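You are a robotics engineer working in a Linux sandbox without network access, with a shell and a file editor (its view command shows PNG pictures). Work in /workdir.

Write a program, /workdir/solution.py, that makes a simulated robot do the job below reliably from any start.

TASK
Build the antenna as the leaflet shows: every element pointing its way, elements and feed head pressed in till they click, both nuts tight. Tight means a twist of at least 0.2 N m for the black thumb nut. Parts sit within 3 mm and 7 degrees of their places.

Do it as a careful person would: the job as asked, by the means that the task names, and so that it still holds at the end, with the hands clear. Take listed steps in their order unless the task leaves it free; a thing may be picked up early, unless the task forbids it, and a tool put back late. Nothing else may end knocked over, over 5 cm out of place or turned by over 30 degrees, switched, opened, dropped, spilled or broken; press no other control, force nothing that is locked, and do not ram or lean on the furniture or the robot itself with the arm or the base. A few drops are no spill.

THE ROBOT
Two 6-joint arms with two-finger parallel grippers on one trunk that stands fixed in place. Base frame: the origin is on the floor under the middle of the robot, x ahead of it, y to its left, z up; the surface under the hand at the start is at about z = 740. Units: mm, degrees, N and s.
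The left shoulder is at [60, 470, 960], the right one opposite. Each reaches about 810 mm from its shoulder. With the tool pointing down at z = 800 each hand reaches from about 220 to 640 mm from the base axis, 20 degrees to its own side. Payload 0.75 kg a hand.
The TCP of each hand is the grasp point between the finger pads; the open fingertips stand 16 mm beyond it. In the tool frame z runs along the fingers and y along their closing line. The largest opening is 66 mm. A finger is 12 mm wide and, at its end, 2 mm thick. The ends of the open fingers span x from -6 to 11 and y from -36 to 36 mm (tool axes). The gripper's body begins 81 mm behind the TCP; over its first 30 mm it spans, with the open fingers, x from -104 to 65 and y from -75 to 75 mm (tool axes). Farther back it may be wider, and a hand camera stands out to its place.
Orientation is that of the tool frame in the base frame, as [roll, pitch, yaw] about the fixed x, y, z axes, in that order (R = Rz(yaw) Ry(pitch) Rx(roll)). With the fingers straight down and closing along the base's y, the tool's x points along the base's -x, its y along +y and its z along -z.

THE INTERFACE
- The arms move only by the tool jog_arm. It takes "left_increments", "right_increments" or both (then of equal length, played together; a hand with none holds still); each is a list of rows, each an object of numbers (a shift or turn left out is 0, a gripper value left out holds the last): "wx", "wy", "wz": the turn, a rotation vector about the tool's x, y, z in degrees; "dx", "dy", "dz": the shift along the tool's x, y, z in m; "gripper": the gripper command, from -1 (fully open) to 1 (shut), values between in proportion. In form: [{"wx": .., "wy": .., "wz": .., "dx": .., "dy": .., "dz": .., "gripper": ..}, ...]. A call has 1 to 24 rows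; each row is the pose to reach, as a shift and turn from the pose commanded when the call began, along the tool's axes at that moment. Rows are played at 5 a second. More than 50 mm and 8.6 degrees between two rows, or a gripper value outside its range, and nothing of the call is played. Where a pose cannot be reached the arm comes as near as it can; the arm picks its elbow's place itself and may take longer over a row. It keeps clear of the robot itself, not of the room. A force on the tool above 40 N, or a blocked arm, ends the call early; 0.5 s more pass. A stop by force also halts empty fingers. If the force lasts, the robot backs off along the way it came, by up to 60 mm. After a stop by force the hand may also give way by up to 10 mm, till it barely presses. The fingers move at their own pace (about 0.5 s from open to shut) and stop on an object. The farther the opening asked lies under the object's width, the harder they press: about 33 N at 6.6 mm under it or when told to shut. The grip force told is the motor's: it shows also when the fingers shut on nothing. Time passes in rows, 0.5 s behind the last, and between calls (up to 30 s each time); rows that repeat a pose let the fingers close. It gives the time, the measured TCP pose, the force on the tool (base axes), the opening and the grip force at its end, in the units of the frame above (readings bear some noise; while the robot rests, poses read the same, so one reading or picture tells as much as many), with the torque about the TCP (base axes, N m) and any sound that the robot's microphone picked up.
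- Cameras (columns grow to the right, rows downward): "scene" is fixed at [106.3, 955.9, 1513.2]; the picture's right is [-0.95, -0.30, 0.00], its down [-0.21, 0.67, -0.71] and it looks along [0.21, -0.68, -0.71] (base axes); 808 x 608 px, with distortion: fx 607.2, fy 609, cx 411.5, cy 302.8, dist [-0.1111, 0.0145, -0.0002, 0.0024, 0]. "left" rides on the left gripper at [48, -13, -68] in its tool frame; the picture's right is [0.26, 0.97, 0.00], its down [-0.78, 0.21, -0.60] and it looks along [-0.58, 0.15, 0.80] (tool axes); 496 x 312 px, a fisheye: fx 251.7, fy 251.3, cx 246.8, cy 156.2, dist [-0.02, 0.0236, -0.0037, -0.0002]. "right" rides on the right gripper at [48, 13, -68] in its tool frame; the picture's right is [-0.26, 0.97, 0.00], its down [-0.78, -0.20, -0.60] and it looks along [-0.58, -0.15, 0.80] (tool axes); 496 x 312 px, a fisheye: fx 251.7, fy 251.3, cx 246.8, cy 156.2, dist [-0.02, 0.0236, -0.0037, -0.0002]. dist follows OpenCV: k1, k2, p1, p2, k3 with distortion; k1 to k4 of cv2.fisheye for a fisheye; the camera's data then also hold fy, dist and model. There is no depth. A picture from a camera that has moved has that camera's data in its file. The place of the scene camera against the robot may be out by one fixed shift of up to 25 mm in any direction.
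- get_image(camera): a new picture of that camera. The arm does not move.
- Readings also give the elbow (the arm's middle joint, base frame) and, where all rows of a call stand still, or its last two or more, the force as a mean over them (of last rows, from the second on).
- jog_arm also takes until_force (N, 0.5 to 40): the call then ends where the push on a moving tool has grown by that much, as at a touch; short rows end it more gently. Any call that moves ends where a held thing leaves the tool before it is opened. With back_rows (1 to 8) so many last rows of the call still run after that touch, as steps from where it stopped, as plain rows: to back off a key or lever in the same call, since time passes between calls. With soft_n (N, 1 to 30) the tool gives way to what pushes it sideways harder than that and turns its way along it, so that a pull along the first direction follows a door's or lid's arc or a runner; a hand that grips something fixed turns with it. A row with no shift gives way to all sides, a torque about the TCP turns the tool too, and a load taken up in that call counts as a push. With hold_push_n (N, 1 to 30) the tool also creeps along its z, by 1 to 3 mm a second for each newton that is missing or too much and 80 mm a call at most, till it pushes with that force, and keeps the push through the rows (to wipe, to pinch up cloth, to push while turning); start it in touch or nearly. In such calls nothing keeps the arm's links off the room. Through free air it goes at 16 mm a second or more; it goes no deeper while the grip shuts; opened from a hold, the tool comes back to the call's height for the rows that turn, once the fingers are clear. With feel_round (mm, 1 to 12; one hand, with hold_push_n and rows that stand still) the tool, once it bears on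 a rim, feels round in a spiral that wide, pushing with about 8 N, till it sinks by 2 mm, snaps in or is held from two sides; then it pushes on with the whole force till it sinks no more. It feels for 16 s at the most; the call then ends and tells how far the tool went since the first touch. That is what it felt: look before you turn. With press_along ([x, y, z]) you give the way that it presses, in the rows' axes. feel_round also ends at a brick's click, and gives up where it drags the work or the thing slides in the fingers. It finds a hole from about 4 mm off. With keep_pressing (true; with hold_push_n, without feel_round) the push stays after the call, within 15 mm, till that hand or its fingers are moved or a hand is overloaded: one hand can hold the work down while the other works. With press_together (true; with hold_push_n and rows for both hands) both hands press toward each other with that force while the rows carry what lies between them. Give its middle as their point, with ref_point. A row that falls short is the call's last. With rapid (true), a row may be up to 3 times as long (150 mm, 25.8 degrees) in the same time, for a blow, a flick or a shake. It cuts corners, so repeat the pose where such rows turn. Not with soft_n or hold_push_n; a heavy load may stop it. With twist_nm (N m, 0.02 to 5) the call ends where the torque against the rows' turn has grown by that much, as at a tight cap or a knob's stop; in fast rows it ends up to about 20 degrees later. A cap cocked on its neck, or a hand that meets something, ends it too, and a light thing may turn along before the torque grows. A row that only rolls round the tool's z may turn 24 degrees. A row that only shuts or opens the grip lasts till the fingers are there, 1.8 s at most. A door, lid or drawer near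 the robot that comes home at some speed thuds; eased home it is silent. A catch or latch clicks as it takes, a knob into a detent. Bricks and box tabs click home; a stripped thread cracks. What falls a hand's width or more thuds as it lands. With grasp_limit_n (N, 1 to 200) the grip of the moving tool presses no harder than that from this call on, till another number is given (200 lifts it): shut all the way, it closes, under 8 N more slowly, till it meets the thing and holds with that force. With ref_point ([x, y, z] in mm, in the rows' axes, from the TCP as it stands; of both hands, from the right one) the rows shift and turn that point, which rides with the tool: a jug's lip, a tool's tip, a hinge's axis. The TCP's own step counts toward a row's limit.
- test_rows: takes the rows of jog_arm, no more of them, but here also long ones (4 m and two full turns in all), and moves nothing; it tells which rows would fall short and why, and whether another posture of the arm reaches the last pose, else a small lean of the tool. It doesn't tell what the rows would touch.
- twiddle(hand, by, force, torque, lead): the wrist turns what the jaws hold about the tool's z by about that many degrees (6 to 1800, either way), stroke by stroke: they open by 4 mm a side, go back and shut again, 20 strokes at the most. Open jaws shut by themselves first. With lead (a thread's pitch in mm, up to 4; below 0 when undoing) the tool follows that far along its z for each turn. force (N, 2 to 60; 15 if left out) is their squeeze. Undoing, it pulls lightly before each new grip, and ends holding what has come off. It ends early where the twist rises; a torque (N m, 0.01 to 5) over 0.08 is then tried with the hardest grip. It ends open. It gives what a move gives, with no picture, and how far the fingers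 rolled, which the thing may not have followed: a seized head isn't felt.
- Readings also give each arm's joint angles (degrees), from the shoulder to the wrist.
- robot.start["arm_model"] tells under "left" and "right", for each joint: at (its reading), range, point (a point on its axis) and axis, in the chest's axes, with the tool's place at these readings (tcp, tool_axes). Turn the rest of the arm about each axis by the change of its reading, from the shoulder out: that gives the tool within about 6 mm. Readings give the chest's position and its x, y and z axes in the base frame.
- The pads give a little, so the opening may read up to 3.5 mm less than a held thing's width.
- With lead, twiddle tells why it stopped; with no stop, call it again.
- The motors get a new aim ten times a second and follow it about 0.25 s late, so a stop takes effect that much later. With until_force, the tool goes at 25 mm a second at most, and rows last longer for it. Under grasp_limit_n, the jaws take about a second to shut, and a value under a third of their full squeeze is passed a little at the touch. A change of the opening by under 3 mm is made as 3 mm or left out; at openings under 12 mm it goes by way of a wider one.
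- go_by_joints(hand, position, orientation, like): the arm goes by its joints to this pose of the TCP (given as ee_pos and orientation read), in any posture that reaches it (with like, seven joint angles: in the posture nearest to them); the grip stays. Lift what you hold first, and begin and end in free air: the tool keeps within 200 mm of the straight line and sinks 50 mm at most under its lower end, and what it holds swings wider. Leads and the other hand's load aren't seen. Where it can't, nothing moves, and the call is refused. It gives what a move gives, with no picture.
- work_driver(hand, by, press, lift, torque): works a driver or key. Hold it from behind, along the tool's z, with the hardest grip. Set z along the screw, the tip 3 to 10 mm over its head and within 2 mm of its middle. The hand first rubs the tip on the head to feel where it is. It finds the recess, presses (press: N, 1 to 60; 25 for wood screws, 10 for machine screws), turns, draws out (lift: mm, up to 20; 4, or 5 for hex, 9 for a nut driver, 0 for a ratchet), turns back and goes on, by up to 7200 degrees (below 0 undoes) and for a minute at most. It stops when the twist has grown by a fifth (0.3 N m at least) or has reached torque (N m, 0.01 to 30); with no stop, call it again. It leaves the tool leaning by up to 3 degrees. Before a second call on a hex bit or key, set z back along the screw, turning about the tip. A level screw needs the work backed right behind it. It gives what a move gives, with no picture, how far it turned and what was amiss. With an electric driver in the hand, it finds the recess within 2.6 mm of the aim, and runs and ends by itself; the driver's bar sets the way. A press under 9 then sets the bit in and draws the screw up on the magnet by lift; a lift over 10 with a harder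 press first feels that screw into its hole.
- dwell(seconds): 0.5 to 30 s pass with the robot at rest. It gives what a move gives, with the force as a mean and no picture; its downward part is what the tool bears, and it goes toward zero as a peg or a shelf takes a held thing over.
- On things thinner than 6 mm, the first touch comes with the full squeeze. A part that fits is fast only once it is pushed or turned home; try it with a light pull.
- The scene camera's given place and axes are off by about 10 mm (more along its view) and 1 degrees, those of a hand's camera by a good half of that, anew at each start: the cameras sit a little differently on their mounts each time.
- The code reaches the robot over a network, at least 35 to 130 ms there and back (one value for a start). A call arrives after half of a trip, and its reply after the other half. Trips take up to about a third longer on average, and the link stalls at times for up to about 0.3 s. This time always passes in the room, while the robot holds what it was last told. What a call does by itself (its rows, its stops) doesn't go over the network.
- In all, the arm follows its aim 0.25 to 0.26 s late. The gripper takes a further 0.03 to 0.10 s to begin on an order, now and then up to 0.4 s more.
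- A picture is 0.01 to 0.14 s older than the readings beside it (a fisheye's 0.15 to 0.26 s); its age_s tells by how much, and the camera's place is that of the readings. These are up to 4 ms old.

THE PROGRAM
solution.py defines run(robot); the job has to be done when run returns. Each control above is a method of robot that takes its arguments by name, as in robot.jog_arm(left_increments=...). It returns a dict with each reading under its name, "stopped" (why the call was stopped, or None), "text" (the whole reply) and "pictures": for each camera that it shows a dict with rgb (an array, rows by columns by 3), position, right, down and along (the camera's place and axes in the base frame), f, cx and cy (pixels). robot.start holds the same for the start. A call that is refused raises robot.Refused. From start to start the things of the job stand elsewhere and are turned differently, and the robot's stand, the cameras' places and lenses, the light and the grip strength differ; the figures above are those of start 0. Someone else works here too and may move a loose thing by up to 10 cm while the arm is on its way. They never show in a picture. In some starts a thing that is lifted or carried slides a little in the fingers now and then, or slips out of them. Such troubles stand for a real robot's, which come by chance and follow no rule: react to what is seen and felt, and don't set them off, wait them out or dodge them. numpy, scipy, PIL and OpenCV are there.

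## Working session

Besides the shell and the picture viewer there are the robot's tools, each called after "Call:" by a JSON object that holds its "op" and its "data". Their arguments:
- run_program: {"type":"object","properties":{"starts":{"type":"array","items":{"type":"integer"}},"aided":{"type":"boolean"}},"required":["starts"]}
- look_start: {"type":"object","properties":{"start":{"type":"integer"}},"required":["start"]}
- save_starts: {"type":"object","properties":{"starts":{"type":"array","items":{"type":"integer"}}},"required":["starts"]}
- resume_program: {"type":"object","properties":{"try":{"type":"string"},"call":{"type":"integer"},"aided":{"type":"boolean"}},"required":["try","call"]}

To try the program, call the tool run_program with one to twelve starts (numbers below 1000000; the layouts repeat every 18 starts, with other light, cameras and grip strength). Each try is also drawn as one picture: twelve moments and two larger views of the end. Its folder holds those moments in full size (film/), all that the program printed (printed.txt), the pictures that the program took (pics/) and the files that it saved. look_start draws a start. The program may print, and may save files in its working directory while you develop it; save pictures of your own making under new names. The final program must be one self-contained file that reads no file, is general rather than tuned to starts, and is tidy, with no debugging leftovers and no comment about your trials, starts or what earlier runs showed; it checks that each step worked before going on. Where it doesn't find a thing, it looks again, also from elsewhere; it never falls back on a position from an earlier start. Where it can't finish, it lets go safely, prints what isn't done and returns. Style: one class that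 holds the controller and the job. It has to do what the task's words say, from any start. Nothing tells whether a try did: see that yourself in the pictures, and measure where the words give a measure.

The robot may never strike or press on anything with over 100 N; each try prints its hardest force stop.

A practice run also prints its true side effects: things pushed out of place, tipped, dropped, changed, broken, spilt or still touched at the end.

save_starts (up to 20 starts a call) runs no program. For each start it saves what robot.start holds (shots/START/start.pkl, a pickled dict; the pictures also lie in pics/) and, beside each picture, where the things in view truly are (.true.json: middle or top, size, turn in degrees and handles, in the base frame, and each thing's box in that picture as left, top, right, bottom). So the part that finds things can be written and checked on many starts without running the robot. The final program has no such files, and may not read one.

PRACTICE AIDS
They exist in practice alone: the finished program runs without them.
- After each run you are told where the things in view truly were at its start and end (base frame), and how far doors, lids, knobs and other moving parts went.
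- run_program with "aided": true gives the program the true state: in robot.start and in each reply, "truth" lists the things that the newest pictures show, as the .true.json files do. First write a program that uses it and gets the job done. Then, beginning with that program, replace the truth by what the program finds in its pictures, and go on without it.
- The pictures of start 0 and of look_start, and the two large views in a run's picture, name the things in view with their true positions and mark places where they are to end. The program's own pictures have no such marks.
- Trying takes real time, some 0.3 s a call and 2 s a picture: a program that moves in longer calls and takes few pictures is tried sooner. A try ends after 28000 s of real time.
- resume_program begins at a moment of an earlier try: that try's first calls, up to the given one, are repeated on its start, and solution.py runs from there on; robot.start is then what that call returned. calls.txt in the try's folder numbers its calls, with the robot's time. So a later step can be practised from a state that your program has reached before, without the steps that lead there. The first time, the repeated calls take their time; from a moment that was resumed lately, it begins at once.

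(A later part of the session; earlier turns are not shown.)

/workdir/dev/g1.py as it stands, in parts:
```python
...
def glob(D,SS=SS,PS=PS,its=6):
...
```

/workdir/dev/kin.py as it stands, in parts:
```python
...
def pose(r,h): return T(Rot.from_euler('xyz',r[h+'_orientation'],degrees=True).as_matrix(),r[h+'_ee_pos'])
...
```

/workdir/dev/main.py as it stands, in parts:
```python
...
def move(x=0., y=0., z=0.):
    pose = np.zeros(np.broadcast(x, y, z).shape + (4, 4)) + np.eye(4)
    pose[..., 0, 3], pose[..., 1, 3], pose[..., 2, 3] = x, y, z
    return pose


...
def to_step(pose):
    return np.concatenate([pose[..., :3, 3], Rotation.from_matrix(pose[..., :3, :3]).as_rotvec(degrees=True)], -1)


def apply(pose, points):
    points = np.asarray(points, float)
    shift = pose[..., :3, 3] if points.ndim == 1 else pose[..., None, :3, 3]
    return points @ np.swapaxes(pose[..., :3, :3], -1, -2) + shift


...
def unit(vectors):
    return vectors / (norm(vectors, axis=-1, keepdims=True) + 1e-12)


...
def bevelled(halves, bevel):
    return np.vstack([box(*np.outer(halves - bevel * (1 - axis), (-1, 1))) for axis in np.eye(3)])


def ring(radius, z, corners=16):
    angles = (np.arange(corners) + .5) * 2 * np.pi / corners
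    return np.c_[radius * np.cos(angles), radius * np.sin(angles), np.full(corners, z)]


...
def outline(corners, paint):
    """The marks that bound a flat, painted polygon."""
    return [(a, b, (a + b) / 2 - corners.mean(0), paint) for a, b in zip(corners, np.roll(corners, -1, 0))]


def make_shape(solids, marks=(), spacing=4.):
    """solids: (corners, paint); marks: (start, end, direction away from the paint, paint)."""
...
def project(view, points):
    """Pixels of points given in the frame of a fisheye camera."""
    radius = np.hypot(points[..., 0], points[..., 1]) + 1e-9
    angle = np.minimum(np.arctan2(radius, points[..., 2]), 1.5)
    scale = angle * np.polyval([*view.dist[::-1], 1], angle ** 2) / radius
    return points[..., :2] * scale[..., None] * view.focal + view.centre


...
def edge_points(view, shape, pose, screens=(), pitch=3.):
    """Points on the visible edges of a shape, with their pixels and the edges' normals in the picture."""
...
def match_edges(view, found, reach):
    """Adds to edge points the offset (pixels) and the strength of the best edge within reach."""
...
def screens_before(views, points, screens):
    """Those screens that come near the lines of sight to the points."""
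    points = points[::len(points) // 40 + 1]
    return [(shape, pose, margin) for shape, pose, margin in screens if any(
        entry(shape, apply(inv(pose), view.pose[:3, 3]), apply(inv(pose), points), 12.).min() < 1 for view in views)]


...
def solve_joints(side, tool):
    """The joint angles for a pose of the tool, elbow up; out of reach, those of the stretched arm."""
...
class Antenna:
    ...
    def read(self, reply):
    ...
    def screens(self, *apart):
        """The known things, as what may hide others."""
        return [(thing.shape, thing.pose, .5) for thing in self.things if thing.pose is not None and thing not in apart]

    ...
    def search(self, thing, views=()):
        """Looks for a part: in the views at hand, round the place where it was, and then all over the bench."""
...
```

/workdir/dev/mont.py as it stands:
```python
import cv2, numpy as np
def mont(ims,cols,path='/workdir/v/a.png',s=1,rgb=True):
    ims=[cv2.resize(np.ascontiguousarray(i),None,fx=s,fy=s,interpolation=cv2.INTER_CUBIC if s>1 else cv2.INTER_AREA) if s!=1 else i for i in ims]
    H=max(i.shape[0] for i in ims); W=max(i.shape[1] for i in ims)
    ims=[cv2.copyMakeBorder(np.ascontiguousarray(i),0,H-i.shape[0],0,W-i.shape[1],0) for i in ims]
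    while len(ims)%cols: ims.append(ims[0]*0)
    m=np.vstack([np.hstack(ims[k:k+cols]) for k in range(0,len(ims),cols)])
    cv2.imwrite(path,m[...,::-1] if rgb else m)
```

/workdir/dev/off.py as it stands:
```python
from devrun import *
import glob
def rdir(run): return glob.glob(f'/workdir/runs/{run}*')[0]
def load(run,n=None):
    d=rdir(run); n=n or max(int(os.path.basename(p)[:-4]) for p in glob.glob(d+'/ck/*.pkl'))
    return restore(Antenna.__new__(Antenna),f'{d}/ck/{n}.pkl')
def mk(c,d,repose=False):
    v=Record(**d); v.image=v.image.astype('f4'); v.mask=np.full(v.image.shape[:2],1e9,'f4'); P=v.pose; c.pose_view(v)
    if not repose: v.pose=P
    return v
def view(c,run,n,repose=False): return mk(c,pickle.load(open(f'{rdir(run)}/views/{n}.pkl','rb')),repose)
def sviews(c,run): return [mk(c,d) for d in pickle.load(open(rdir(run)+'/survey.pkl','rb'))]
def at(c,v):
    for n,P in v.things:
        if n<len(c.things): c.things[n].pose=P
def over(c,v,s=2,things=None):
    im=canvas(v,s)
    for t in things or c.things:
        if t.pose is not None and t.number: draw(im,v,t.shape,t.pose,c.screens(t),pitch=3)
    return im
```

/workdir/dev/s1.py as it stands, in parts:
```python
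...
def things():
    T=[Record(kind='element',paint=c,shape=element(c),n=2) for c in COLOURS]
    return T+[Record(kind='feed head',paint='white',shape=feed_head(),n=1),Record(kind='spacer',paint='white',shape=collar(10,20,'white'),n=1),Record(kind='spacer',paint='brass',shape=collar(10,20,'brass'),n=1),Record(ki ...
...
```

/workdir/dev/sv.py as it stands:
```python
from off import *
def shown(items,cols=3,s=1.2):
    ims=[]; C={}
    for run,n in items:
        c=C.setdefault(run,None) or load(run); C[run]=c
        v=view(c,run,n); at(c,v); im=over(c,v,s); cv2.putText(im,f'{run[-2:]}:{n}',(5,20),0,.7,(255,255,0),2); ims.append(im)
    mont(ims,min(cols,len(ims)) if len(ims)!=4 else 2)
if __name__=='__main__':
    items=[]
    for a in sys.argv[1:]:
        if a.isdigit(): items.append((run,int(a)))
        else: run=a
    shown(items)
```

```bash
cd /workdir/dev; export OMP_NUM_THREADS=1; cat > lg.py <<'E'
from off import *
def log(run):
    L=[]; f=open(f'/workdir/runs/{run}/log.pkl','rb')
    while 1:
        try: L.append(pickle.load(f))
        except EOFError: return L
def tool(r,a):
    T=move(*r[a+'_ee_pos']); T[:3,:3]=Rotation.from_euler('xyz',r[a+'_orientation'],degrees=True).as_matrix(); return T
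def show(run,a,b):
    for n,name,who,k,r in log(run):
        if a<=n<=b and name=='jog_arm':
            arm='left' if 'left_increments' in k else 'right'; cnt,row=k[arm+'_increments']; T=tool(r,arm)
            print(n,who,arm[0],cnt,np.round([row[x]*s for x,s in zip(('dx','dy','dz','wx','wy','wz'),(1e3,)*3+(1,)*3)],1).tolist(),{x[:6]:y for x,y in k.items() if 'incr' not in x and x!='press_along'},'tip',(T@TIP)[:3,3].round(1).tolist(),'J',solve_joints(1 if arm=='left' else -1,T).round(1).tolist(),'F',np.round(r[arm+'_contact_force']).astype(int).tolist(),r[arm+'_gripper_width'],'STOP'*bool(r['stopped']))
if __name__=='__main__': show(sys.argv[1],int(sys.argv[2]),int(sys.argv[3]))
E
python3 lg.py 035_start38 1366 1373; python3 lg.py 035_start45 1298 1305; python3 sv.py 035_start38 157 158 159 160 169 170
```

```text
1366 follow l 2 [-11.6, -0.9, 12.3, 0.7, -0.9, 0.8] {} tip [451.2, 17.3, 891.4] J [-62.4, 39.1, 72.9, 48.8, 56.0, 96.0] F [2, -2, 0] 21.0 
1367 follow l 2 [0.0, 0.0, 0.0, -0.0, -0.0, -0.0] {} tip [451.1, 17.3, 891.3] J [-62.4, 39.1, 72.9, 48.8, 56.0, 95.9] F [2, -2, 0] 21.0 
1368 follow l 2 [-1.4, -0.1, 1.8, 0.1, 0.1, 0.2] {} tip [451.4, 16.4, 891.1] J [-62.4, 39.1, 72.9, 48.9, 55.8, 95.8] F [2, -4, 0] 21.0 
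1369 feel_in l 5 [0.0, 0.0, 0.0, 0.0, 0.0, 0.0] {'hold_p': 12, 'feel_r': 3} tip [452.6, 14.1, 874.6] J [-62.6, 41.1, 73.2, 51.1, 54.5, 92.7] F [-2, 1, 1] 21.0 STOP
1370 follow l 5 [-26.0, -6.5, 16.8, 1.9, -2.5, 1.4] {'until_': 38} tip [452.5, 14.0, 874.6] J [-62.6, 41.1, 73.3, 51.3, 54.5, 92.7] F [-1, 1, 15] 21.0 
1371 follow l 5 [-15.2, -4.5, 10.4, 1.3, -1.4, 1.0] {'until_': 38} tip [452.4, 13.9, 870.5] J [-62.6, 41.3, 73.5, 51.2, 54.0, 93.1] F [4, -7, 18] 21.0 
1372 follow l 7 [42.7, -0.9, -41.4, -1.1, 0.9, -1.3] {} tip [450.4, 16.5, 871.5] J [-62.1, 41.3, 71.8, 46.9, 55.9, 96.9] F [21, -21, -19] 21.3 
1373 follow l 7 [40.6, -1.5, -43.5, -1.1, 0.9, -1.3] {} tip [446.6, 20.7, 923.9] J [-62.5, 37.0, 69.2, 44.5, 62.0, 102.6] F [1, -1, 0] 0.0 STOP
1298 follow l 2 [-0.6, 0.3, -0.3, -0.0, -0.0, 0.1] {} tip [457.9, 129.6, 873.2] J [-54.2, 24.5, 104.0, 63.9, 38.9, 75.7] F [0, 1, 2] 20.8 
1299 follow l 2 [-1.0, 1.3, 0.7, -0.4, -0.1, 0.0] {} tip [457.4, 128.9, 872.5] J [-54.3, 24.6, 104.0, 64.0, 38.8, 75.5] F [0, 1, 2] 20.8 
1300 feel_in l 5 [0.0, 0.0, 0.0, 0.0, 0.0, 0.0] {'hold_p': 12, 'feel_r': 3} tip [457.1, 128.4, 862.5] J [-54.5, 25.9, 104.7, 67.1, 38.3, 71.7] F [1, 0, 2] 20.8 STOP
1301 follow l 5 [-21.7, -8.0, 11.1, 1.4, -2.3, 1.0] {'until_': 38} tip [457.3, 128.5, 862.4] J [-54.5, 25.8, 104.9, 67.5, 38.0, 71.1] F [1, -3, 16] 20.8 
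1302 follow l 5 [-12.9, -5.3, 6.6, 0.8, -1.2, 0.6] {'until_': 38} tip [457.2, 128.7, 862.3] J [-54.5, 25.7, 105.3, 68.7, 37.7, 70.4] F [6, -5, 23] 21.0 
1303 follow l 8 [47.3, 6.9, -43.3, -1.3, 0.8, -1.1] {} tip [449.4, 129.3, 864.7] J [-54.4, 24.8, 103.3, 58.0, 39.3, 81.2] F [19, -18, -19] 21.6 
1304 follow l 4 [32.5, 1.1, -20.5, -1.7, 4.2, -2.1] {} tip [449.1, 128.8, 867.3] J [-54.7, 24.7, 103.3, 58.8, 39.9, 80.7] F [0, 0, 3] 21.1 STOP
1305 follow l 7 [39.1, 4.7, -40.6, -1.3, 0.9, -1.0] {} tip [446.4, 128.5, 868.5] J [-54.4, 24.7, 101.2, 51.8, 41.7, 87.9] F [19, -17, -30] 21.6 
```

View /workdir/v/a.png

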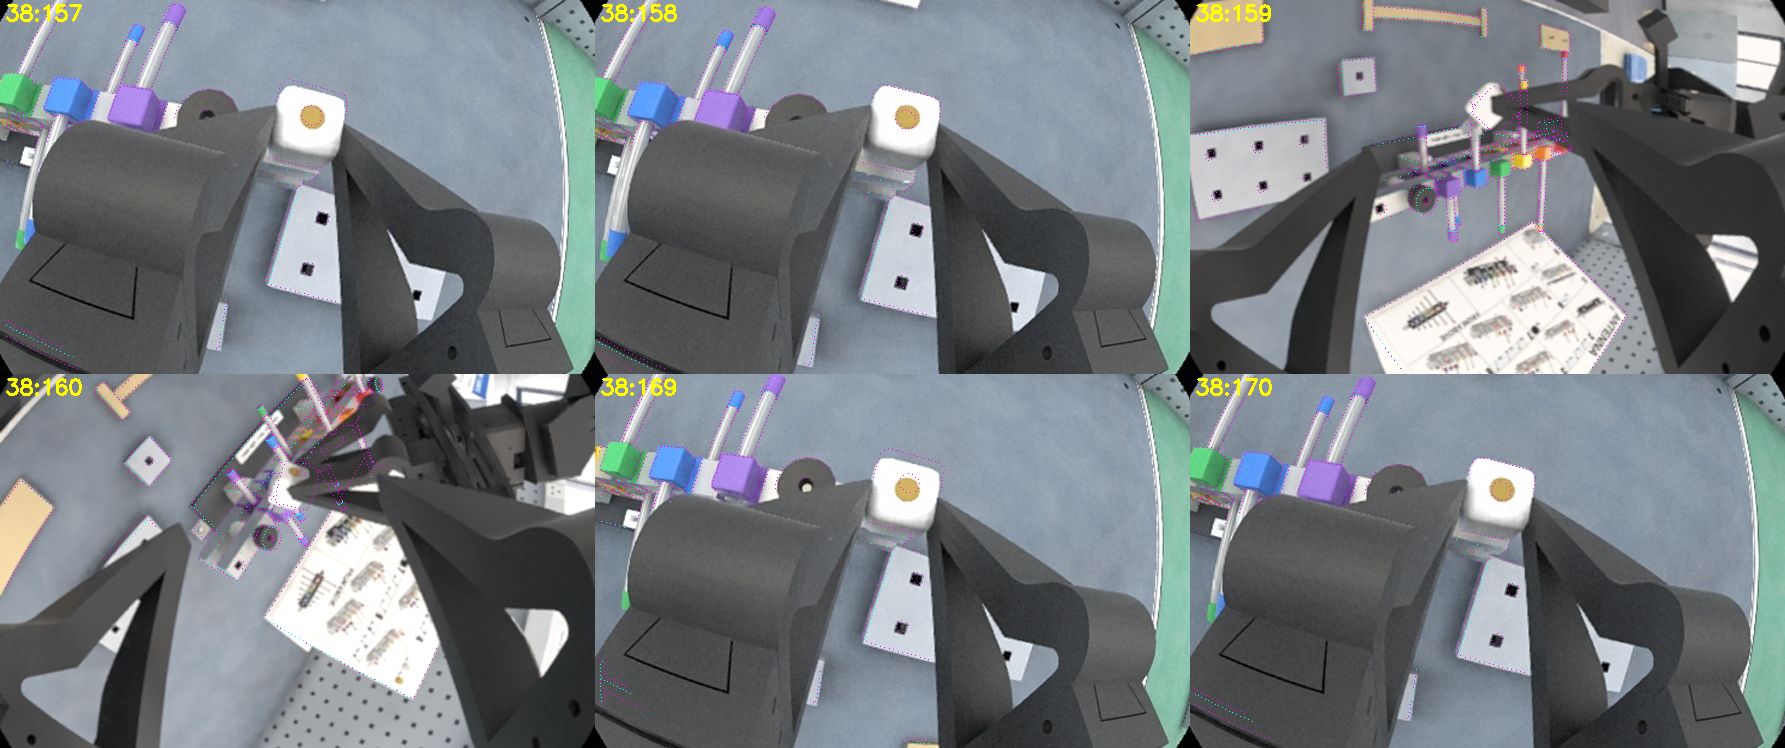

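```bash
cd /workdir/dev; cat > ld.py <<'E'
import re,glob,sys,collections,numpy as np
D=collections.defaultdict(list)
for f in sorted(glob.glob(f'/workdir/runs/{sys.argv[1]}_*/notes.txt')):
    kind=None; L=open(f).read().split('\n')
    for i,l in enumerate(L):
        m=re.search(r'route (\w+) ([a-z ]+)\d',l)
        if m: kind=m[2] if m[2]!='spacer' else m[1]
        m=re.search(r'v(\d+) load (\w+) (\[.*\]) sc ([\d.]+)/(\d+) ?(ex)?',l)
        if m:
            s=np.array(eval(m[3])); D[kind,m[2]].append((float(m[4]),np.linalg.norm(s[:3]),np.linalg.norm(s[3:])))
            if 'examine' in L[i+1]: print(f[-12:-10],kind,l.strip(),'->',re.sub(r'merits.*best','',L[i+1].strip()))
for k,v in D.items():
    v=np.array(v); print(k,len(v),'score',np.percentile(v[:,0],(2,10,50)).round(2),'far',np.percentile(v[:,1],(50,90,98)).round(1),'turn',np.percentile(v[:,2],(50,90,98)).round(1))
E
python3 ld.py 035 | cut -c1-190
```

```text
38 element v51 load other [-0.7, -0.6, -0.9, -0.1, 0.0, -0.1] sc 0.52/94 -> v53 examine [0.6, 5.0, 3.2, -0.2, 0.3, -0.7] firm False  0.57/205 29
38 element v56 load own [-0.0, -0.0, 0.0, 0.0, -0.0, -0.0] sc 0.00/24 -> v58 examine [-4.4, -1.7, -3.2, 2.5, -0.9, -0.1] firm True  0.73/178 29
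38 element v111 load other [1.4, 1.3, -0.5, 1.9, 0.1, -0.3] sc 0.28/60 -> v113 examine [-1.5, 0.5, -0.9, 0.2, 0.1, -0.4] firm False  0.71/198 29
38 element v121 load own [-0.1, -0.1, 0.0, -0.1, -0.0, -0.0] sc 0.46/43 -> v123 examine [-1.9, 1.0, -3.5, 0.4, -0.7, -0.1] firm True  0.71/233 29
38 element v136 load other [2.6, 4.0, -0.6, -0.8, -0.2, -2.8] sc 0.22/76 -> v138 examine [2.8, -0.9, 1.7, 1.9, 0.6, 0.8] firm False  0.71/190 29
38 feed head v158 load own [0.0, -0.0, -0.0, 0.0, 0.0, 0.1] sc 0.42/58 -> v160 examine [-0.6, -5.8, -2.7, -4.8, 0.0, -0.0] firm True  0.68/88 43
38 feed head v162 load own [0.0, -0.1, 0.3, -0.9, 0.0, 0.0] sc 0.46/55 -> v164 examine [-0.5, -2.7, 1.5, -3.0, -0.6, 0.6] firm True  0.68/89 43
38 feed head v166 load own [0.1, -0.1, -0.0, -0.4, -0.0, 0.0] sc 0.45/54 -> v168 examine [-0.3, -2.4, 2.0, -1.5, 0.9, -0.9] firm True  0.65/82 43
38 feed head v175 load own [-0.0, -2.5, 0.2, 0.5, -0.0, 0.2] sc 0.51/66 -> v177 examine [-0.0, -3.2, -4.6, -3.4, 1.4, -0.4] firm True  0.77/86 43
38 feed head v180 load own [0.4, -1.6, -0.0, 1.0, -0.2, 0.2] sc 0.29/64 -> v182 examine [0.5, -5.3, -3.4, -6.6, -0.1, -0.1] firm True  0.70/93 43
42 element v120 load own [-0.0, 0.0, 0.0, 0.0, -0.0, -0.0] sc 0.42/25 -> v122 examine [1.4, -0.2, 1.9, 1.4, -0.2, -0.0] firm True  0.73/149 5
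42 element v157 load own [0.2, -0.1, 0.2, -0.1, -0.0, -0.1] sc 0.49/26 -> v159 examine [0.4, -0.8, -2.3, -1.4, 0.9, -0.1] firm True  0.69/179 29
42 feed head v166 load own [0.5, 0.1, 0.9, 0.1, 2.4, 0.1] sc 0.54/85 -> v168 examine [0.1, 0.1, -0.1, 1.9, 1.9, -1.0] firm True  0.59/84 43
42 feed head v171 load own [1.4, 0.1, -0.8, 0.3, 0.4, 0.1] sc 0.38/88 -> v173 examine [-6.3, 1.2, -7.6, 1.3, 5.6, -0.8] firm True  0.63/88 43
42 feed head v212 load own [-1.0, -0.1, -0.1, 0.0, -0.6, -0.0] sc 0.09/63 -> v214 examine [-8.9, -0.5, -8.2, -0.0, -39.7, 0.1] firm False  0.36/66 43
43 element v50 load other [0.7, -1.7, -0.0, 0.3, 0.1, 2.7] sc 0.16/79 -> v52 examine [7.5, 53.1, -0.1, -0.9, -0.7, -52.0] firm False  0.50/181 29
43 element v54 load own [3.0, 0.1, -0.8, -0.0, 0.0, 0.1] sc 0.48/33 -> v56 examine [-1.8, -0.2, -7.2, -1.0, -3.7, 0.0] firm True  0.61/186 29
43 element v86 load own [-0.4, 0.1, 0.0, 0.0, 0.0, 0.0] sc 0.39/27 -> v88 examine [-1.5, -0.5, -1.3, 0.5, 5.8, -0.0] firm True  0.68/190 29
43 element v90 load own [0.1, -0.0, 0.1, -0.0, -0.0, 0.0] sc 0.54/26 -> v92 examine [0.1, 0.1, 0.2, -0.2, -0.0, -0.1] firm True  0.64/191 29
43 element v94 load own [0.1, -0.0, 0.1, -0.0, -0.0, -0.0] sc 0.52/25 -> v96 examine [-0.2, -0.2, -0.1, -1.2, 0.2, -0.2] firm True  0.67/190 29
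43 element v98 load own [0.0, 0.0, 0.0, -0.0, -0.0, -0.0] sc 0.54/24 -> v100 examine [-0.2, -0.5, 0.0, 0.7, 0.1, 0.0] firm True  0.73/188 5
43 element v106 load other [0.0, 1.4, 0.0, 0.2, -0.0, -1.3] sc 0.10/69 -> v108 examine [9.4, 27.7, -0.7, -1.1, -0.3, -39.2] firm False  0.61/189 29
45 feed head v154 load own [-0.3, 0.2, 0.1, -0.2, -0.2, -0.1] sc 0.45/57 -> v156 examine [-0.7, 1.0, 3.5, -0.2, -2.7, 2.7] firm True  0.68/57 43
45 feed head v227 load own [0.1, -1.1, 0.7, 0.6, -0.3, 0.0] sc 0.36/84 -> v229 examine [-0.3, -1.2, -0.1, -4.3, 0.8, -0.7] firm True  0.60/87 43
45 feed head v234 load own [-0.2, 0.3, 0.4, 2.3, -0.1, 0.1] sc 0.46/73 -> v236 examine [-0.8, 1.5, 1.8, 7.8, 0.9, 1.0] firm True  0.62/89 43
45 feed head v239 load own [0.4, -0.3, -0.6, 0.1, 0.2, -0.1] sc 0.52/69 -> v241 examine [1.7, 0.1, -0.6, 0.8, -0.1, 0.8] firm True  0.57/84 43
45 feed head v244 load own [0.6, 0.0, 0.6, -0.0, 0.3, 0.0] sc 0.05/71 -> v246 examine [7.8, 0.2, -5.1, 0.7, -5.2, 0.9] firm True  0.59/88 43
46 element v103 load other [-0.4, 0.5, -0.6, -0.2, 0.2, -0.8] sc 0.50/111 -> v105 examine [0.1, 3.7, 0.3, 2.7, 1.0, -0.5] firm False  0.68/237 29
46 element v107 load other [-2.1, -2.4, 1.2, -0.1, 1.5, 2.7] sc 0.48/64 -> v109 examine [-4.9, -4.9, 1.1, -0.4, 0.9, 1.6] firm False  0.53/212 29
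47 element v93 load own [0.0, -0.2, 0.1, -0.2, -0.0, -0.0] sc 0.04/63 -> v95 examine [0.9, -1.0, 13.4, -0.8, -18.8, -0.3] firm False  0.44/124 29
48 element v35 load own [-0.1, -0.0, -0.0, 0.0, -0.0, 0.0] sc 0.50/31 -> v37 examine [-0.6, 0.5, -2.4, -0.8, 1.2, 0.5] firm True  0.75/229 5
48 element v48 load other [-0.7, 0.8, 1.0, -1.0, 0.1, -0.4] sc 0.53/97 -> v50 examine [-1.0, 1.6, 1.3, -0.5, -0.3, 1.3] firm False  0.66/225 29
48 element v58 load other [-1.2, 0.8, 0.5, -1.0, 0.0, -0.8] sc 0.47/96 -> v60 examine [-0.9, 0.2, 1.6, -1.6, 0.0, 0.2] firm False  0.67/204 29
48 element v63 load own [0.8, 0.0, -0.2, -0.0, 0.0, -0.0] sc 0.25/27 -> v65 examine [-0.3, -0.1, -2.8, -0.4, -0.7, -0.0] firm True  0.73/189 29
48 element v138 load other [-2.3, -0.3, -1.3, 1.4, -0.1, 1.5] sc 0.50/143 -> v140 examine [-1.1, 0.6, 1.2, -0.8, 0.1, 0.0] firm False  0.65/250 29
48 element v168 load other [0.8, 1.3, -0.1, -1.2, 0.3, 0.1] sc 0.43/82 -> v170 examine [3.1, 2.5, -2.6, 2.4, -0.7, -0.6] firm False  0.75/146 5
48 feed head v185 load other [-1.8, 0.1, -1.5, 2.3, 0.7, 1.2] sc 0.35/57 -> v187 examine [0.1, -0.7, 0.1, 2.3, 88.9, -0.7] firm False  0.40/62 43
48 feed head v189 load own [-0.1, -0.9, -1.5, -1.2, -0.0, -0.0] sc 0.37/67 -> v191 examine [-0.3, -0.3, -0.2, 0.2, -90.6, -0.7] firm False  0.69/76 43
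48 feed head v195 load own [2.1, -0.3, 1.3, 0.1, 1.1, 0.1] sc 0.40/70 -> v197 examine [5.2, 1.4, -2.7, 0.2, -2.2, 0.2] firm True  0.36/71 43
48 feed head v208 load own [-0.1, 2.2, 2.1, -0.1, -0.1, 0.1] sc 0.42/73 -> v210 examine [-0.0, 5.4, -3.8, -98.8, -0.2, 1.9] firm False  0.36/66 43
48 feed head v212 load own [0.4, -0.2, -0.4, 0.1, 0.1, -0.1] sc 0.38/61 -> v214 examine [1.2, -0.5, -0.2, -2.0, -1.1, -0.1] firm True  0.58/63 43
48 feed head v220 load own [-0.1, -0.4, 0.6, 1.3, -0.2, -0.1] sc 0.46/83 -> v222 examine [0.2, -1.1, -1.0, 2.1, 0.7, 0.8] firm True  0.43/87 43
50 nut v97 load own [0.0, 0.0, -0.7, -0.1, -0.2, 0.0] sc 0.54/72 -> v99 examine [-0.5, -0.2, 0.7, 0.1, -0.3, -0.1] firm True  0.77/54 3
50 element v139 load other [0.1, 1.4, 1.3, 6.4, 1.5, 0.8] sc 0.26/141 -> v141 examine [2.4, -1.1, 1.8, 0.6, -8.6, -5.1] firm False  0.61/233 29
50 element v151 load own [0.2, 0.2, -0.0, -0.0, 0.3, 0.3] sc 0.51/52 -> v153 examine [-0.3, 0.6, -0.3, 0.4, 1.9, -0.0] firm True  0.57/187 29
51 element v73 load own [-0.1, 0.1, -0.0, 0.0, 0.0, 0.0] sc 0.06/23 -> v75 examine [1.9, 0.7, 8.9, -1.9, 3.1, -0.1] firm False  0.40/143 29
51 element v79 load own [0.0, 0.0, -0.0, -0.0, -0.0, 0.1] sc 0.26/42 -> v81 examine [3.5, 0.4, -0.1, -2.7, -41.7, 1.1] firm True  0.72/129 29
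51 element v101 load own [-3.3, 0.0, 0.8, 0.1, -0.0, 0.1] sc 0.61/21 -> v103 examine [-6.3, -1.2, -1.7, 0.9, 64.2, 0.6] firm False  0.77/202 29
52 feed head v158 load own [-0.3, 1.5, 0.6, 4.6, -0.0, 0.0] sc 0.51/70 -> v160 examine [0.5, 1.2, 2.5, 0.3, 0.9, -1.0] firm True  0.65/82 43
53 feed head v147 load other [-0.6, 0.9, 1.1, 0.2, 0.0, 0.0] sc 0.46/59 -> v149 examine [-0.4, 0.4, -3.0, -5.8, -0.3, -1.4] firm False  0.44/60 43
53 feed head v151 load own [-1.8, 0.1, 0.5, 0.1, -0.0, -0.0] sc 0.42/68 -> v153 examine [0.4, 0.1, 0.6, 0.2, 0.0, -0.0] firm True  0.67/84 43
('element', 'other') 205 score [0.15 0.43 0.79] far [1.5 2.7 3.8] turn [1.2 3.2 4.5]
('element', 'own') 255 score [0.05 0.55 0.73] far [0.3 0.7 1.5] turn [0.1 0.3 0.6]
('brass', 'own') 16 score [0.72 0.76 0.85] far [0.3 0.6 0.8] turn [0.2 0.4 1.7]
('white', 'own') 14 score [0.64 0.65 0.8 ] far [0.3 0.8 1. ] turn [0.1 0.4 0.5]
('upper boom', 'own') 14 score [0.7  0.7  0.77] far [0.7 1.  2.3] turn [0.2 0.4 0.5]
('nut', 'own') 29 score [0.55 0.59 0.77] far [0.3 0.9 1.4] turn [0.2 0.4 0.7]
('feed head', 'own') 67 score [0.12 0.3  0.47] far [0.8 2.5 3.1] turn [0.5 2.3 4.3]
('feed head', 'other') 25 score [0.26 0.29 0.55] far [1.5 2.  3.1] turn [2.5 3.6 4.9]
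```

```bash
cd /workdir; cat src/d_see.py; sed -n 1,90p src/b_shape.py; cat dev/off.py; grep -n "def over" -A22 dev/dbg.py
```

```text
# ---------------------------------------------------------------- pictures: fitting shapes to their edges

def project(view, points):
    """Pixels of points given in the frame of a fisheye camera."""
    radius = np.hypot(points[..., 0], points[..., 1]) + 1e-9
    angle = np.minimum(np.arctan2(radius, points[..., 2]), 1.5)
    scale = angle * np.polyval([*view.dist[::-1], 1], angle ** 2) / radius
    return points[..., :2] * scale[..., None] * view.focal + view.centre


def rays(view, pixels):
    flat = (np.asarray(pixels, float) - view.centre) / view.focal
    radius = norm(flat, axis=-1, keepdims=True) + 1e-9
    angle = radius
    for _ in range(5):
        angle = radius / np.polyval([*view.dist[::-1], 1], angle ** 2)
    return np.concatenate([flat / radius * np.sin(angle), np.cos(angle)], -1)


def sample(image, pixels):
    grid = pixels.reshape(len(pixels), -1, 2).astype(np.float32)
    values = cv2.remap(image, grid, None, cv2.INTER_LINEAR, borderMode=cv2.BORDER_REPLICATE)
    return values.reshape(pixels.shape[:-1] + image.shape[2:])


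def in_sight(view, points, screens=()):
    """Which points (camera frame) lie in the picture, clear of the fingers and of screens: (shape, pose, margin)."""
    pixels = project(view, points)
    size = np.array(view.mask.shape[::-1])
    seen = ((pixels > 3) & (pixels < size - 4)).all(1)
    column, row = np.clip(pixels.round().astype(int), 0, size - 1).T
    seen &= view.mask[row, column] > norm(points, axis=1)
    for shape, pose, margin in screens:
        local = inv(pose) @ view.pose
        ends, eye = apply(local, points), local[:3, 3]
        course = unit(ends - eye)
        near = seen & (norm(np.cross(course, shape.middle - eye), axis=1) < shape.radius + margin)
        if near.any():
            seen[near] = entry(shape, eye, (ends - .4 * course)[near], margin) > 1
    return seen


def edge_points(view, shape, pose, screens=(), pitch=3.):
    """Points on the visible edges of a shape, with their pixels and the edges' normals in the picture."""
    local = inv(view.pose) @ pose
    eye, edges = inv(local)[:3, 3], shape.edges
    front = [np.einsum('ij,ij->i', edges[:, k:k + 3], eye - edges[:, :3]) > 0 for k in (6, 9)]
    crease = front[0] & front[1] & (edges[:, 18] > 0)
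    shown = (front[0] != front[1]) | crease | (edges[:, 19] < 0)
    edges, crease = edges[shown], crease[shown]
    length = norm(project(view, apply(local, edges[:, :3])) - project(view, apply(local, edges[:, 3:6])), axis=1)
    counts = np.where(length > .8, np.clip(length / pitch, 1, 40), 0).astype(int)
    index = np.repeat(np.arange(len(edges)), counts)
    share = (np.arange(len(index)) - np.repeat(np.cumsum(counts) - counts, counts) + .5) / counts[index]
    points = edges[index, :3] + share[:, None] * (edges[index, 3:6] - edges[index, :3])
    seen = in_sight(view, apply(local, points), [(shape, pose, 0.), *screens])
    points, edges, crease = points[seen], edges[index[seen]], crease[index[seen]]
    ahead = apply(local, points)
    pixels = project(view, ahead)
    slopes = np.stack([project(view, ahead + .01 * axis) - pixels for axis in np.eye(3)], -1) / .01
    along, away = (np.einsum('nij,nj->ni', slopes, way @ local[:3, :3].T)
                   for way in (edges[:, 3:6] - edges[:, :3], edges[:, 12:15]))
    normals = unit(along[:, ::-1] * [1, -1])
    normals *= np.where((normals * away).sum(1, keepdims=True) < 0, -1, 1)
    return Record(points=points, ahead=ahead, pixels=pixels, normals=normals, crease=crease,
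                  paint=edges[:, 15:18] * ~crease[:, None], slope=np.einsum('ni,nij->nj', normals, slopes))


def response(paint, change):
    """How well a change of colour per pixel, going outward across an edge, suits the edge's paint."""
    return np.where(paint.any(-1), -(paint * change).sum(-1), .8 * norm(change, axis=-1))


def match_edges(view, found, reach):
    """Adds to edge points the offset (pixels) and the strength of the best edge within reach."""
    steps = np.arange(-reach - 1.5, reach + 1.6, .5)
    line = found.pixels[:, None] + steps[:, None] * found.normals[:, None]
    side = found.normals[:, None, ::-1] * [1, -1]
    profile = sum(sample(view.image, line + k * side) for k in (-1, 0, 1)) / 3 * view.gain
    answer = response(found.paint[:, None], (profile[:, 4:] - profile[:, :-4]) / 2)
    steps, inner = steps[3:-3], answer[:, 1:-1]
    peaks = (inner >= answer[:, :-2]) & (inner > answer[:, 2:])
    best = (peaks * np.sqrt(np.maximum(inner, 0)) * np.exp(-(steps / (reach + .5)) ** 2)).argmax(1)
    rows = np.arange(len(best))
    before, peak, after = (answer[rows, best + k] for k in range(3))
    found.offset = steps[best] + np.clip(.25 * (after - before) / (2 * peak - before - after + 1e-9), -.25, .25)
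    found.strength = np.clip(peak / .04 - .4, 0, 1) * peaks[rows, best]
    return found


def screens_before(views, points, screens):
    """Those screens that come near the lines of sight to the points."""
    points = points[::len(points) // 40 + 1]
    return [(shape, pose, margin) for shape, pose, margin in screens if any(
        entry(shape, apply(inv(pose), view.pose[:3, 3]), apply(inv(pose), points), 12.).min() < 1 for view in views)]


def fit(views, shape, guess, spread, screens=(), reaches=(5, 3, 2, 1.5), start=None, about=None):
    """The pose of a shape that suits the pictures best. spread: how far it may lie from guess along and about the axes
    of a frame (its own unless told). Gives the pose, what the pictures tell of it and the share of edge points that agree.
    Blur makes painted and bare things look fatter or thinner than they are; that is fitted along with the pose."""
    pose, local = guess if start is None else start, np.eye(4) if about is None else inv(about) @ guess
    measure = np.eye(8)
    measure[:6, :6] = np.kron(np.eye(2), local[:3, :3])
    measure[:3, 3:6] = np.radians(np.cross(local[:3, 3], local[:3, :3].T).T)
    stiffness = measure.T / np.square([*spread, .4, .4]) @ measure
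    for reach in reaches:
        matches = [(view, edge_points(view, shape, pose, screens)) for view in views]
        matches = [(view, match_edges(view, found, reach)) for view, found in matches if len(found.points)]
        if not matches:
            return Record(pose=pose, score=0., count=0, good=np.zeros(0), knowledge=np.zeros((6, 6)))
        slope = np.vstack([found.slope @ view.pose[:3, :3].T @ pose[:3, :3] for view, found in matches])
        points, offset, strength, crease, paint = (np.concatenate([getattr(found, name) for _, found in matches])
                                                   for name in ('points', 'offset', 'strength', 'crease', 'paint'))
        jacobian = np.c_[slope, np.radians(np.cross(points, slope)), paint.any(1), ~paint.any(1) & ~crease]
        astray, step = np.r_[to_step(inv(guess) @ pose), 0, 0], np.zeros(8)
        for width in reach * np.array([1, .6, .4, .3, .3]):
            weight = strength * np.where(crease, .5, 1) / (1 + ((offset - jacobian @ step) / width) ** 2) ** 2 / reach
            step = np.linalg.solve(jacobian.T * weight @ jacobian + stiffness, jacobian.T @ (weight * offset) - stiffness @ astray)
        pose = pose @ to_pose(step[:6])
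        good = strength * np.exp(-(offset - jacobian @ step) ** 2)
    return Record(pose=pose, good=good[~crease], count=(~crease).sum(), score=good[~crease].sum() / max((~crease).sum(), 1),
                  knowledge=(jacobian.T * good ** 2 @ jacobian)[:6, :6] / 4)


def slide(view, shape, pose, reach, screens=(), step=2):
    """Shifts the drawing of a shape over the picture. Gives the best score and the turn of the camera that it means."""
    found = edge_points(view, shape, pose, screens, 5.)
    if len(found.points) < 8:
        return 0., np.eye(4)
    keep = np.linspace(0, len(found.points) - 1, min(len(found.points), 160)).astype(int)
    ahead, normals, paint = found.ahead[keep], found.normals[keep], found.paint[keep]
    middle = unit(unit(ahead).mean(0))
    across = unit(np.cross(middle, [0, 1, .01]))
    grid = np.arange(-reach, reach + .1, step) / view.focal[0]
    turns = Rotation.from_rotvec([a * across + b * np.cross(middle, across) for a in grid for b in grid]).as_matrix()
    pixels = project(view, ahead @ turns.transpose(0, 2, 1))
    soft = cv2.GaussianBlur(view.image, (0, 0), step / 2)
    change = (sample(soft, pixels + normals) - sample(soft, pixels - normals)) * view.gain / 2
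    scores = (np.tanh(response(paint, change) / .06) * np.where(paint.any(1), 1, .5)).mean(1)
    best = np.eye(4)
    best[:3, :3] = turns[scores.argmax()]
    return scores.max(), best


# ---------------------------------------------------------------- shapes: convex solids and marks painted on them

COLOURS = ('red', 'orange', 'yellow', 'green', 'blue', 'purple')
HUES = dict(red=0, orange=27, brass=42, wood=38, yellow=53, green=135, blue=217, purple=268)


def contrast(paint):
    """The direction in RGB in which a paint stands out from its surroundings; zero for plain metal."""
    if paint in HUES:
        rgb = np.clip(abs((HUES[paint] / 60 + np.array([0, 4, 2])) % 6 - 3) - 1, 0, 1)
        return unit(rgb - rgb.mean())
    return np.full(3, {'white': 1, 'black': -1, 'metal': 0}[paint] / 3 ** .5)


def box(x, y, z):
    return np.array(list(itertools.product(x, y, z)), float)


def bevelled(halves, bevel):
    return np.vstack([box(*np.outer(halves - bevel * (1 - axis), (-1, 1))) for axis in np.eye(3)])


def ring(radius, z, corners=16):
    angles = (np.arange(corners) + .5) * 2 * np.pi / corners
    return np.c_[radius * np.cos(angles), radius * np.sin(angles), np.full(corners, z)]


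def barrel(radius, z, corners=16):
    return np.vstack([ring(radius, height, corners) for height in z])


def square(half, z):
    return ring(half * 2 ** .5, z, 4)


def outline(corners, paint):
    """The marks that bound a flat, painted polygon."""
    return [(a, b, (a + b) / 2 - corners.mean(0), paint) for a, b in zip(corners, np.roll(corners, -1, 0))]


def make_shape(solids, marks=(), spacing=4.):
    """solids: (corners, paint); marks: (start, end, direction away from the paint, paint)."""
    planes, edges, cloud, corners = [], [], [], []
    for index, (points, paint) in enumerate(solids):
        hull = ConvexHull(points)
        faces, face_of = np.unique(hull.equations.round(4) + 0., axis=0, return_inverse=True)
        face_of = face_of.ravel()
        planes.append(faces)
        corners.append(points[hull.vertices])
        for i, triangle in enumerate(hull.simplices):
            for k, j in enumerate(hull.neighbors[i]):
                if face_of[i] < face_of[j]:
                    a, b = points[np.delete(triangle, k)]
                    first, second = faces[face_of[i], :3], faces[face_of[j], :3]
                    edges.append(np.r_[a, b, first, second, first + second, contrast(paint), first @ second < .7, index])
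            a, b, c = min((np.roll(points[triangle], k, 0) for k in range(3)), key=lambda t: norm(t[1] - t[2]))
            for share in np.linspace(0, 1, 2 + int(max(norm(b - a), norm(c - a)) / spacing)):
                cloud.append(a + share * np.linspace(b - a, c - a, 2 + int(share * norm(b - c) / spacing)))
    for a, b, away, paint in marks:
        edges.append(np.r_[a, b, np.zeros(6), away, contrast(paint), 0, -1])
    padded = np.tile([0, 0, 0, -1e3], (len(planes), max(map(len, planes), default=1), 1))
    for slot, faces in zip(padded, planes):
        slot[:len(faces)] = faces
    edges = np.array(edges)
    cloud = np.vstack(cloud or [edges[:, :3]])
    cloud = cloud[np.unique((cloud / (.8 * spacing)).round(), axis=0, return_index=True)[1]]
    bounds = np.array([(points.min(0), points.max(0)) for points in corners])
    corners = np.vstack(corners or [cloud])
    middle = (corners.min(0) + corners.max(0)) / 2
    patches = [(points.mean(0) + .7 * (points[::len(points) // 12 * 2 + 1] - points.mean(0)), paint) for points, paint in solids]
    return Record(patches=patches, planes=padded, edges=edges, cloud=cloud, corners=corners, bounds=bounds, middle=middle,
                  radius=norm(corners - middle, axis=1).max())


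def distance(shape, points):
    """A lower bound of the distance of points (in the shape's frame) from the shape."""
    return (shape.planes[..., :3] @ points.T + shape.planes[..., 3:]).max(1).min(0)


def entry(shape, eye, points, margin=0.):
    """After what share of their way the lines from eye to points (in the shape's frame) enter the shape; inf if never."""
    height = shape.planes[..., :3] @ eye[:, None] + shape.planes[..., 3:] - margin
    rate = shape.planes[..., :3] @ (points - eye).T
    rate[abs(rate) < 1e-9] = 1e-9
    crossing = -height / rate
    enter = np.maximum(np.where(rate < 0, crossing, 0).max(1), 0)
    leave = np.minimum(np.where(rate > 0, crossing, 1).min(1), 1)
    return np.where(enter < leave, enter, np.inf).min(0, initial=np.inf)

from devrun import *
import glob
def rdir(run): return glob.glob(f'/workdir/runs/{run}*')[0]
def load(run,n=None):
    d=rdir(run); n=n or max(int(os.path.basename(p)[:-4]) for p in glob.glob(d+'/ck/*.pkl'))
    return restore(Antenna.__new__(Antenna),f'{d}/ck/{n}.pkl')
def mk(c,d,repose=False):
    v=Record(**d); v.image=v.image.astype('f4'); v.mask=np.full(v.image.shape[:2],1e9,'f4'); P=v.pose; c.pose_view(v)
    if not repose: v.pose=P
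    return v
def view(c,run,n,repose=False): return mk(c,pickle.load(open(f'{rdir(run)}/views/{n}.pkl','rb')),repose)
def sviews(c,run): return [mk(c,d) for d in pickle.load(open(rdir(run)+'/survey.pkl','rb'))]
def at(c,v):
    for n,P in v.things:
        if n<len(c.things): c.things[n].pose=P
def over(c,v,s=2,things=None):
    im=canvas(v,s)
    for t in things or c.things:
        if t.pose is not None and t.number: draw(im,v,t.shape,t.pose,c.screens(t),pitch=3)
    return im
```

```bash
cd /workdir/dev; export OMP_NUM_THREADS=1; cat > zm.py <<'E'
from off import *
def zoom(items,cols=6,S=4,R=38,refit=True):
    ims=[]; C={}
    for run,n,k in items:
        c=C.get(run) or load(run); C[run]=c; v=view(c,run,n); at(c,v); t=c.things[k]; P=t.pose
        side=[a for a in c.arms if a.side==v.side][0]
        if refit: r=fit([v],t.shape,P,[2,.5,1.2,1,3,1],c.screens(t),(8,5,3,2,1.5),about=v.arms[v.side<0][0]); P=r.pose
        f=match_edges(v,edge_points(v,t.shape,P,c.screens(t)),1.5); cx,cy=project(v,apply(inv(v.pose)@P,np.zeros(3)))
        M=np.array([[S,0,-(cx-R)*S],[0,S,-(cy-R)*S]]); im=cv2.warpAffine(v.image,M,(2*R*S,2*R*S),flags=cv2.INTER_CUBIC).clip(0,255).astype('u1')
        for p,nn,o,s,cr in zip(f.pixels,f.normals,f.offset,f.strength,f.crease):
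            q=(M@np.r_[p,1]).astype(int); cv2.circle(im,tuple(q.tolist()),1,(0,0,255) if cr else (0,200,0) if s*np.exp(-o*o)>.5 else (255,0,0),-1)
        cv2.putText(im,f'{run[-2:]}:{n}'+(' %.2f/%d'%(r.score,r.count) if refit else ''),(5,15),0,.5,(255,255,0),2); ims.append(im)
    mont(ims,cols)
if __name__=='__main__':
    items=[]
    for a in sys.argv[1:]:
        if a.isdigit(): items.append((run,int(a),k))
        elif a[0]=='t': k=int(a[1:])
        else: run=a
    zoom(items)
E
python3 zm.py t19 035_start38 158 180 035_start42 166 171 035_start45 154 227 234 035_start48 189 195 220 035_start52 158 035_start53 151
```

```text
(no output)
```

View /workdir/v/a.png

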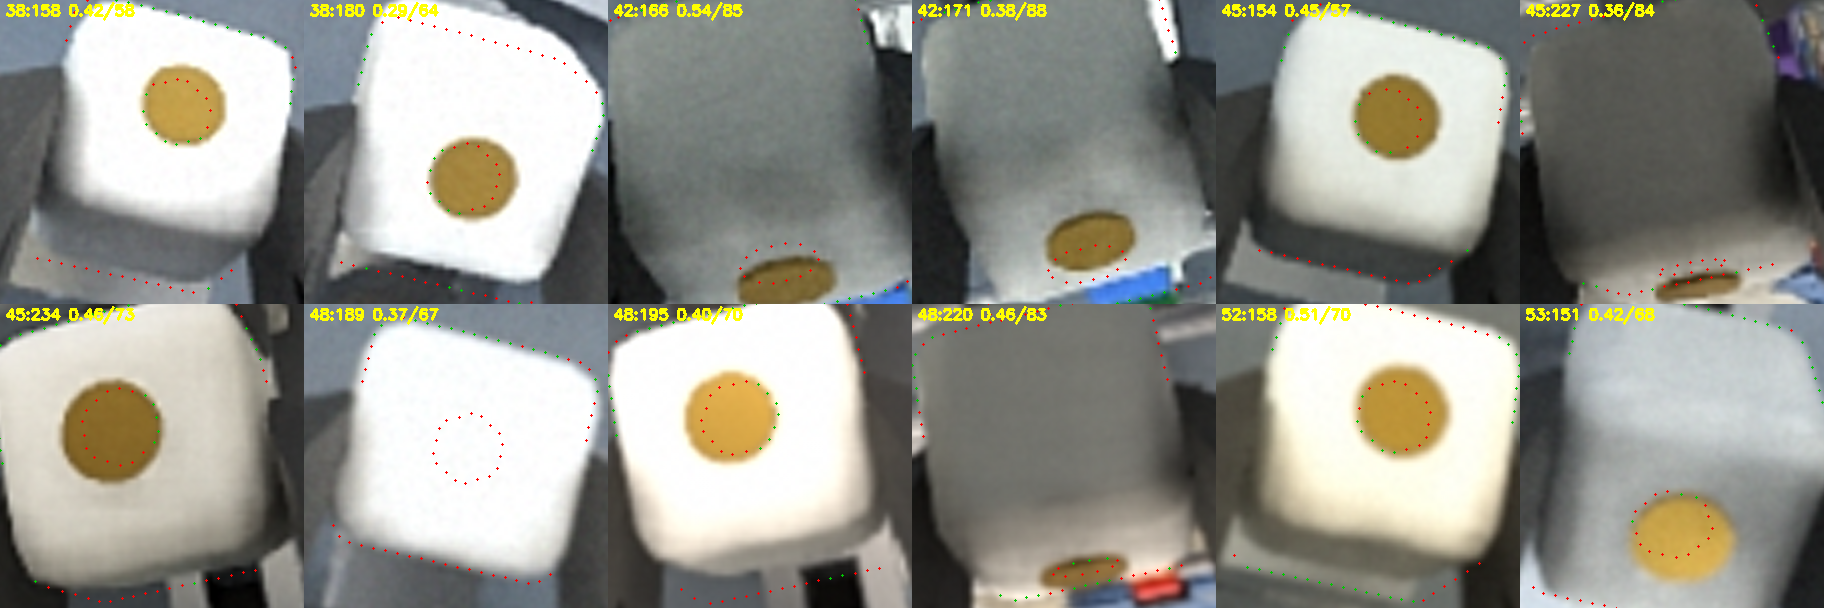

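```bash
cd /workdir/dev; export OMP_NUM_THREADS=1 OPENBLAS_NUM_THREADS=1; cat > fh.py <<'E'
from off import *
import re
def gather(kindname,pat,runs='035'):
    out=[]
    for f in sorted(glob.glob(f'/workdir/runs/{runs}_*/notes.txt')):
        run=f.split('/')[-2]; k=None
        for l in open(f):
            m=re.search(r'route (\w+ [a-z ]+)(\d+)',l)
            if m: k=int(m[2]) if kindname in m[1] else None
            m=re.search(r'v(\d+) '+pat,l)
            if m and k: out.append((run,int(m[1]),k))
    return out
C={}
def item(run,n,k):
    c=C.get(run) or load(run); C[run]=c; v=view(c,run,n); at(c,v); t=c.things[k]
    return v,t.pose,screens_before([v],apply(t.pose,t.shape.cloud),c.screens(t)),v.arms[v.side<0][0]
def rounded(h,r):
    d=np.array([p for p in itertools.product((-1,0,1),repeat=3) if 0<sum(map(abs,p))]); 
    return np.vstack([box(*np.outer(np.array(h)-r,(-1,1)))+r*unit(x.astype(float)) for x in d])
def model(h=11,hz=11,b=1.7,R=3.5,dz=.05,paint='white',n=12,rnd=0):
    body=rounded((h,h,hz),b) if rnd else bevelled(np.array((h,h,hz)),b)
    return make_shape([(body,paint),(box((-3.9, 3.9), (-3.9, 3.9), (-25, -hz)), 'metal')],outline(ring(R,hz+dz,n),'brass'))
if __name__=='__main__':
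    G=gather('feed','load own'); seen={}; I=[]
    for g in G:
        seen[g[0]]=seen.get(g[0],0)+1
        if seen[g[0]]%3==1: I.append(item(*g))
    print(len(I))
    def sc(**k):
        S=model(**k); R=[fit([v],S,P,[2.5,.7,2.5,1,3,1],s,(8,5,3,2,1.5),about=H) for v,P,s,H in I]; s=np.array([r.score for r in R]); print(k,np.percentile(s,(20,50,80)).round(2),s.mean().round(3),flush=True)
    sc(n=6)
    for R in (4,4.3,4.6): sc(R=R,dz=.5)
    for dz in (.05,1): sc(R=4.3,dz=dz)
    for b in (1.2,2.2,2.8): sc(R=4.3,dz=.5,b=b)
    for b in (2.5,3.3,4): sc(R=4.3,dz=.5,b=b,rnd=1)
    for hz in (10,10.5,11.5): sc(R=4.3,dz=.5,hz=hz)
    sc(R=4.3,dz=.5,paint='metal')
E
python3 fh.py
```

```text
24
{'n': 6} [0.44 0.5  0.61] 0.501
{'R': 4, 'dz': 0.5} [0.43 0.57 0.7 ] 0.553
{'R': 4.3, 'dz': 0.5} [0.44 0.56 0.7 ] 0.555
{'R': 4.6, 'dz': 0.5} [0.43 0.52 0.6 ] 0.497
{'R': 4.3, 'dz': 0.05} [0.43 0.57 0.66] 0.545
{'R': 4.3, 'dz': 1} [0.43 0.56 0.7 ] 0.557
{'R': 4.3, 'dz': 0.5, 'b': 1.2} [0.42 0.54 0.64] 0.521
{'R': 4.3, 'dz': 0.5, 'b': 2.2} [0.48 0.6  0.69] 0.574
{'R': 4.3, 'dz': 0.5, 'b': 2.8} [0.5  0.57 0.68] 0.565
{'R': 4.3, 'dz': 0.5, 'b': 2.5, 'rnd': 1} [0.46 0.57 0.72] 0.565
{'R': 4.3, 'dz': 0.5, 'b': 3.3, 'rnd': 1} [0.49 0.57 0.71] 0.579
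{'R': 4.3, 'dz': 0.5, 'b': 4, 'rnd': 1} [0.51 0.58 0.68] 0.565
{'R': 4.3, 'dz': 0.5, 'hz': 10} [0.41 0.54 0.65] 0.531
{'R': 4.3, 'dz': 0.5, 'hz': 10.5} [0.43 0.55 0.68] 0.549
{'R': 4.3, 'dz': 0.5, 'hz': 11.5} [0.47 0.57 0.71] 0.568
{'R': 4.3, 'dz': 0.5, 'paint': 'metal'} [0.47 0.62 0.75] 0.589
```

```bash
cd /workdir/dev; export OMP_NUM_THREADS=1 OPENBLAS_NUM_THREADS=1; cat > x.py <<'E'
from fh import *
def tile(v,S,P,s,txt,Z=3,R=52):
    f=match_edges(v,edge_points(v,S,P,s),1.5); cx,cy=project(v,apply(inv(v.pose)@P,np.zeros(3)))
    M=np.array([[Z,0,-(cx-R)*Z],[0,Z,-(cy-R)*Z]]); im=cv2.warpAffine(v.image,M,(2*R*Z,2*R*Z),flags=cv2.INTER_CUBIC).clip(0,255).astype('u1')
    for p,o,s,cr in zip(f.pixels,f.offset,f.strength,f.crease):
        q=(M@np.r_[p,1]).astype(int); cv2.circle(im,tuple(q.tolist()),1,(0,0,255) if cr else (0,220,0) if s*np.exp(-o*o)>.5 else (255,0,0),-1)
    cv2.putText(im,txt,(5,15),0,.5,(255,255,0),2); return im
if __name__=='__main__':
    G=gather('feed','load own'); seen={}; ims=[]; S=model(R=4.15,dz=.7,b=2.3,paint='metal')
    for g in G:
        seen[g[0]]=seen.get(g[0],0)+1
        if seen[g[0]] in (1,4,9):
            v,P,s,H=item(*g); r=fit([v],S,P,[2.5,.7,2.5,1,3,1],s,(8,5,3,2,1.5),about=H); d=to_step(inv(H)@r.pose@inv(P)@H)
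            ims.append(tile(v,S,r.pose,s,f'{g[0][-2:]}:{g[1]} %.2f '%r.score+str(d[[0,1,2,4]].round(1))))
    mont(ims[:18],6)
E
cp x.py tl.py; python3 x.py
```

```text
(no output)
```

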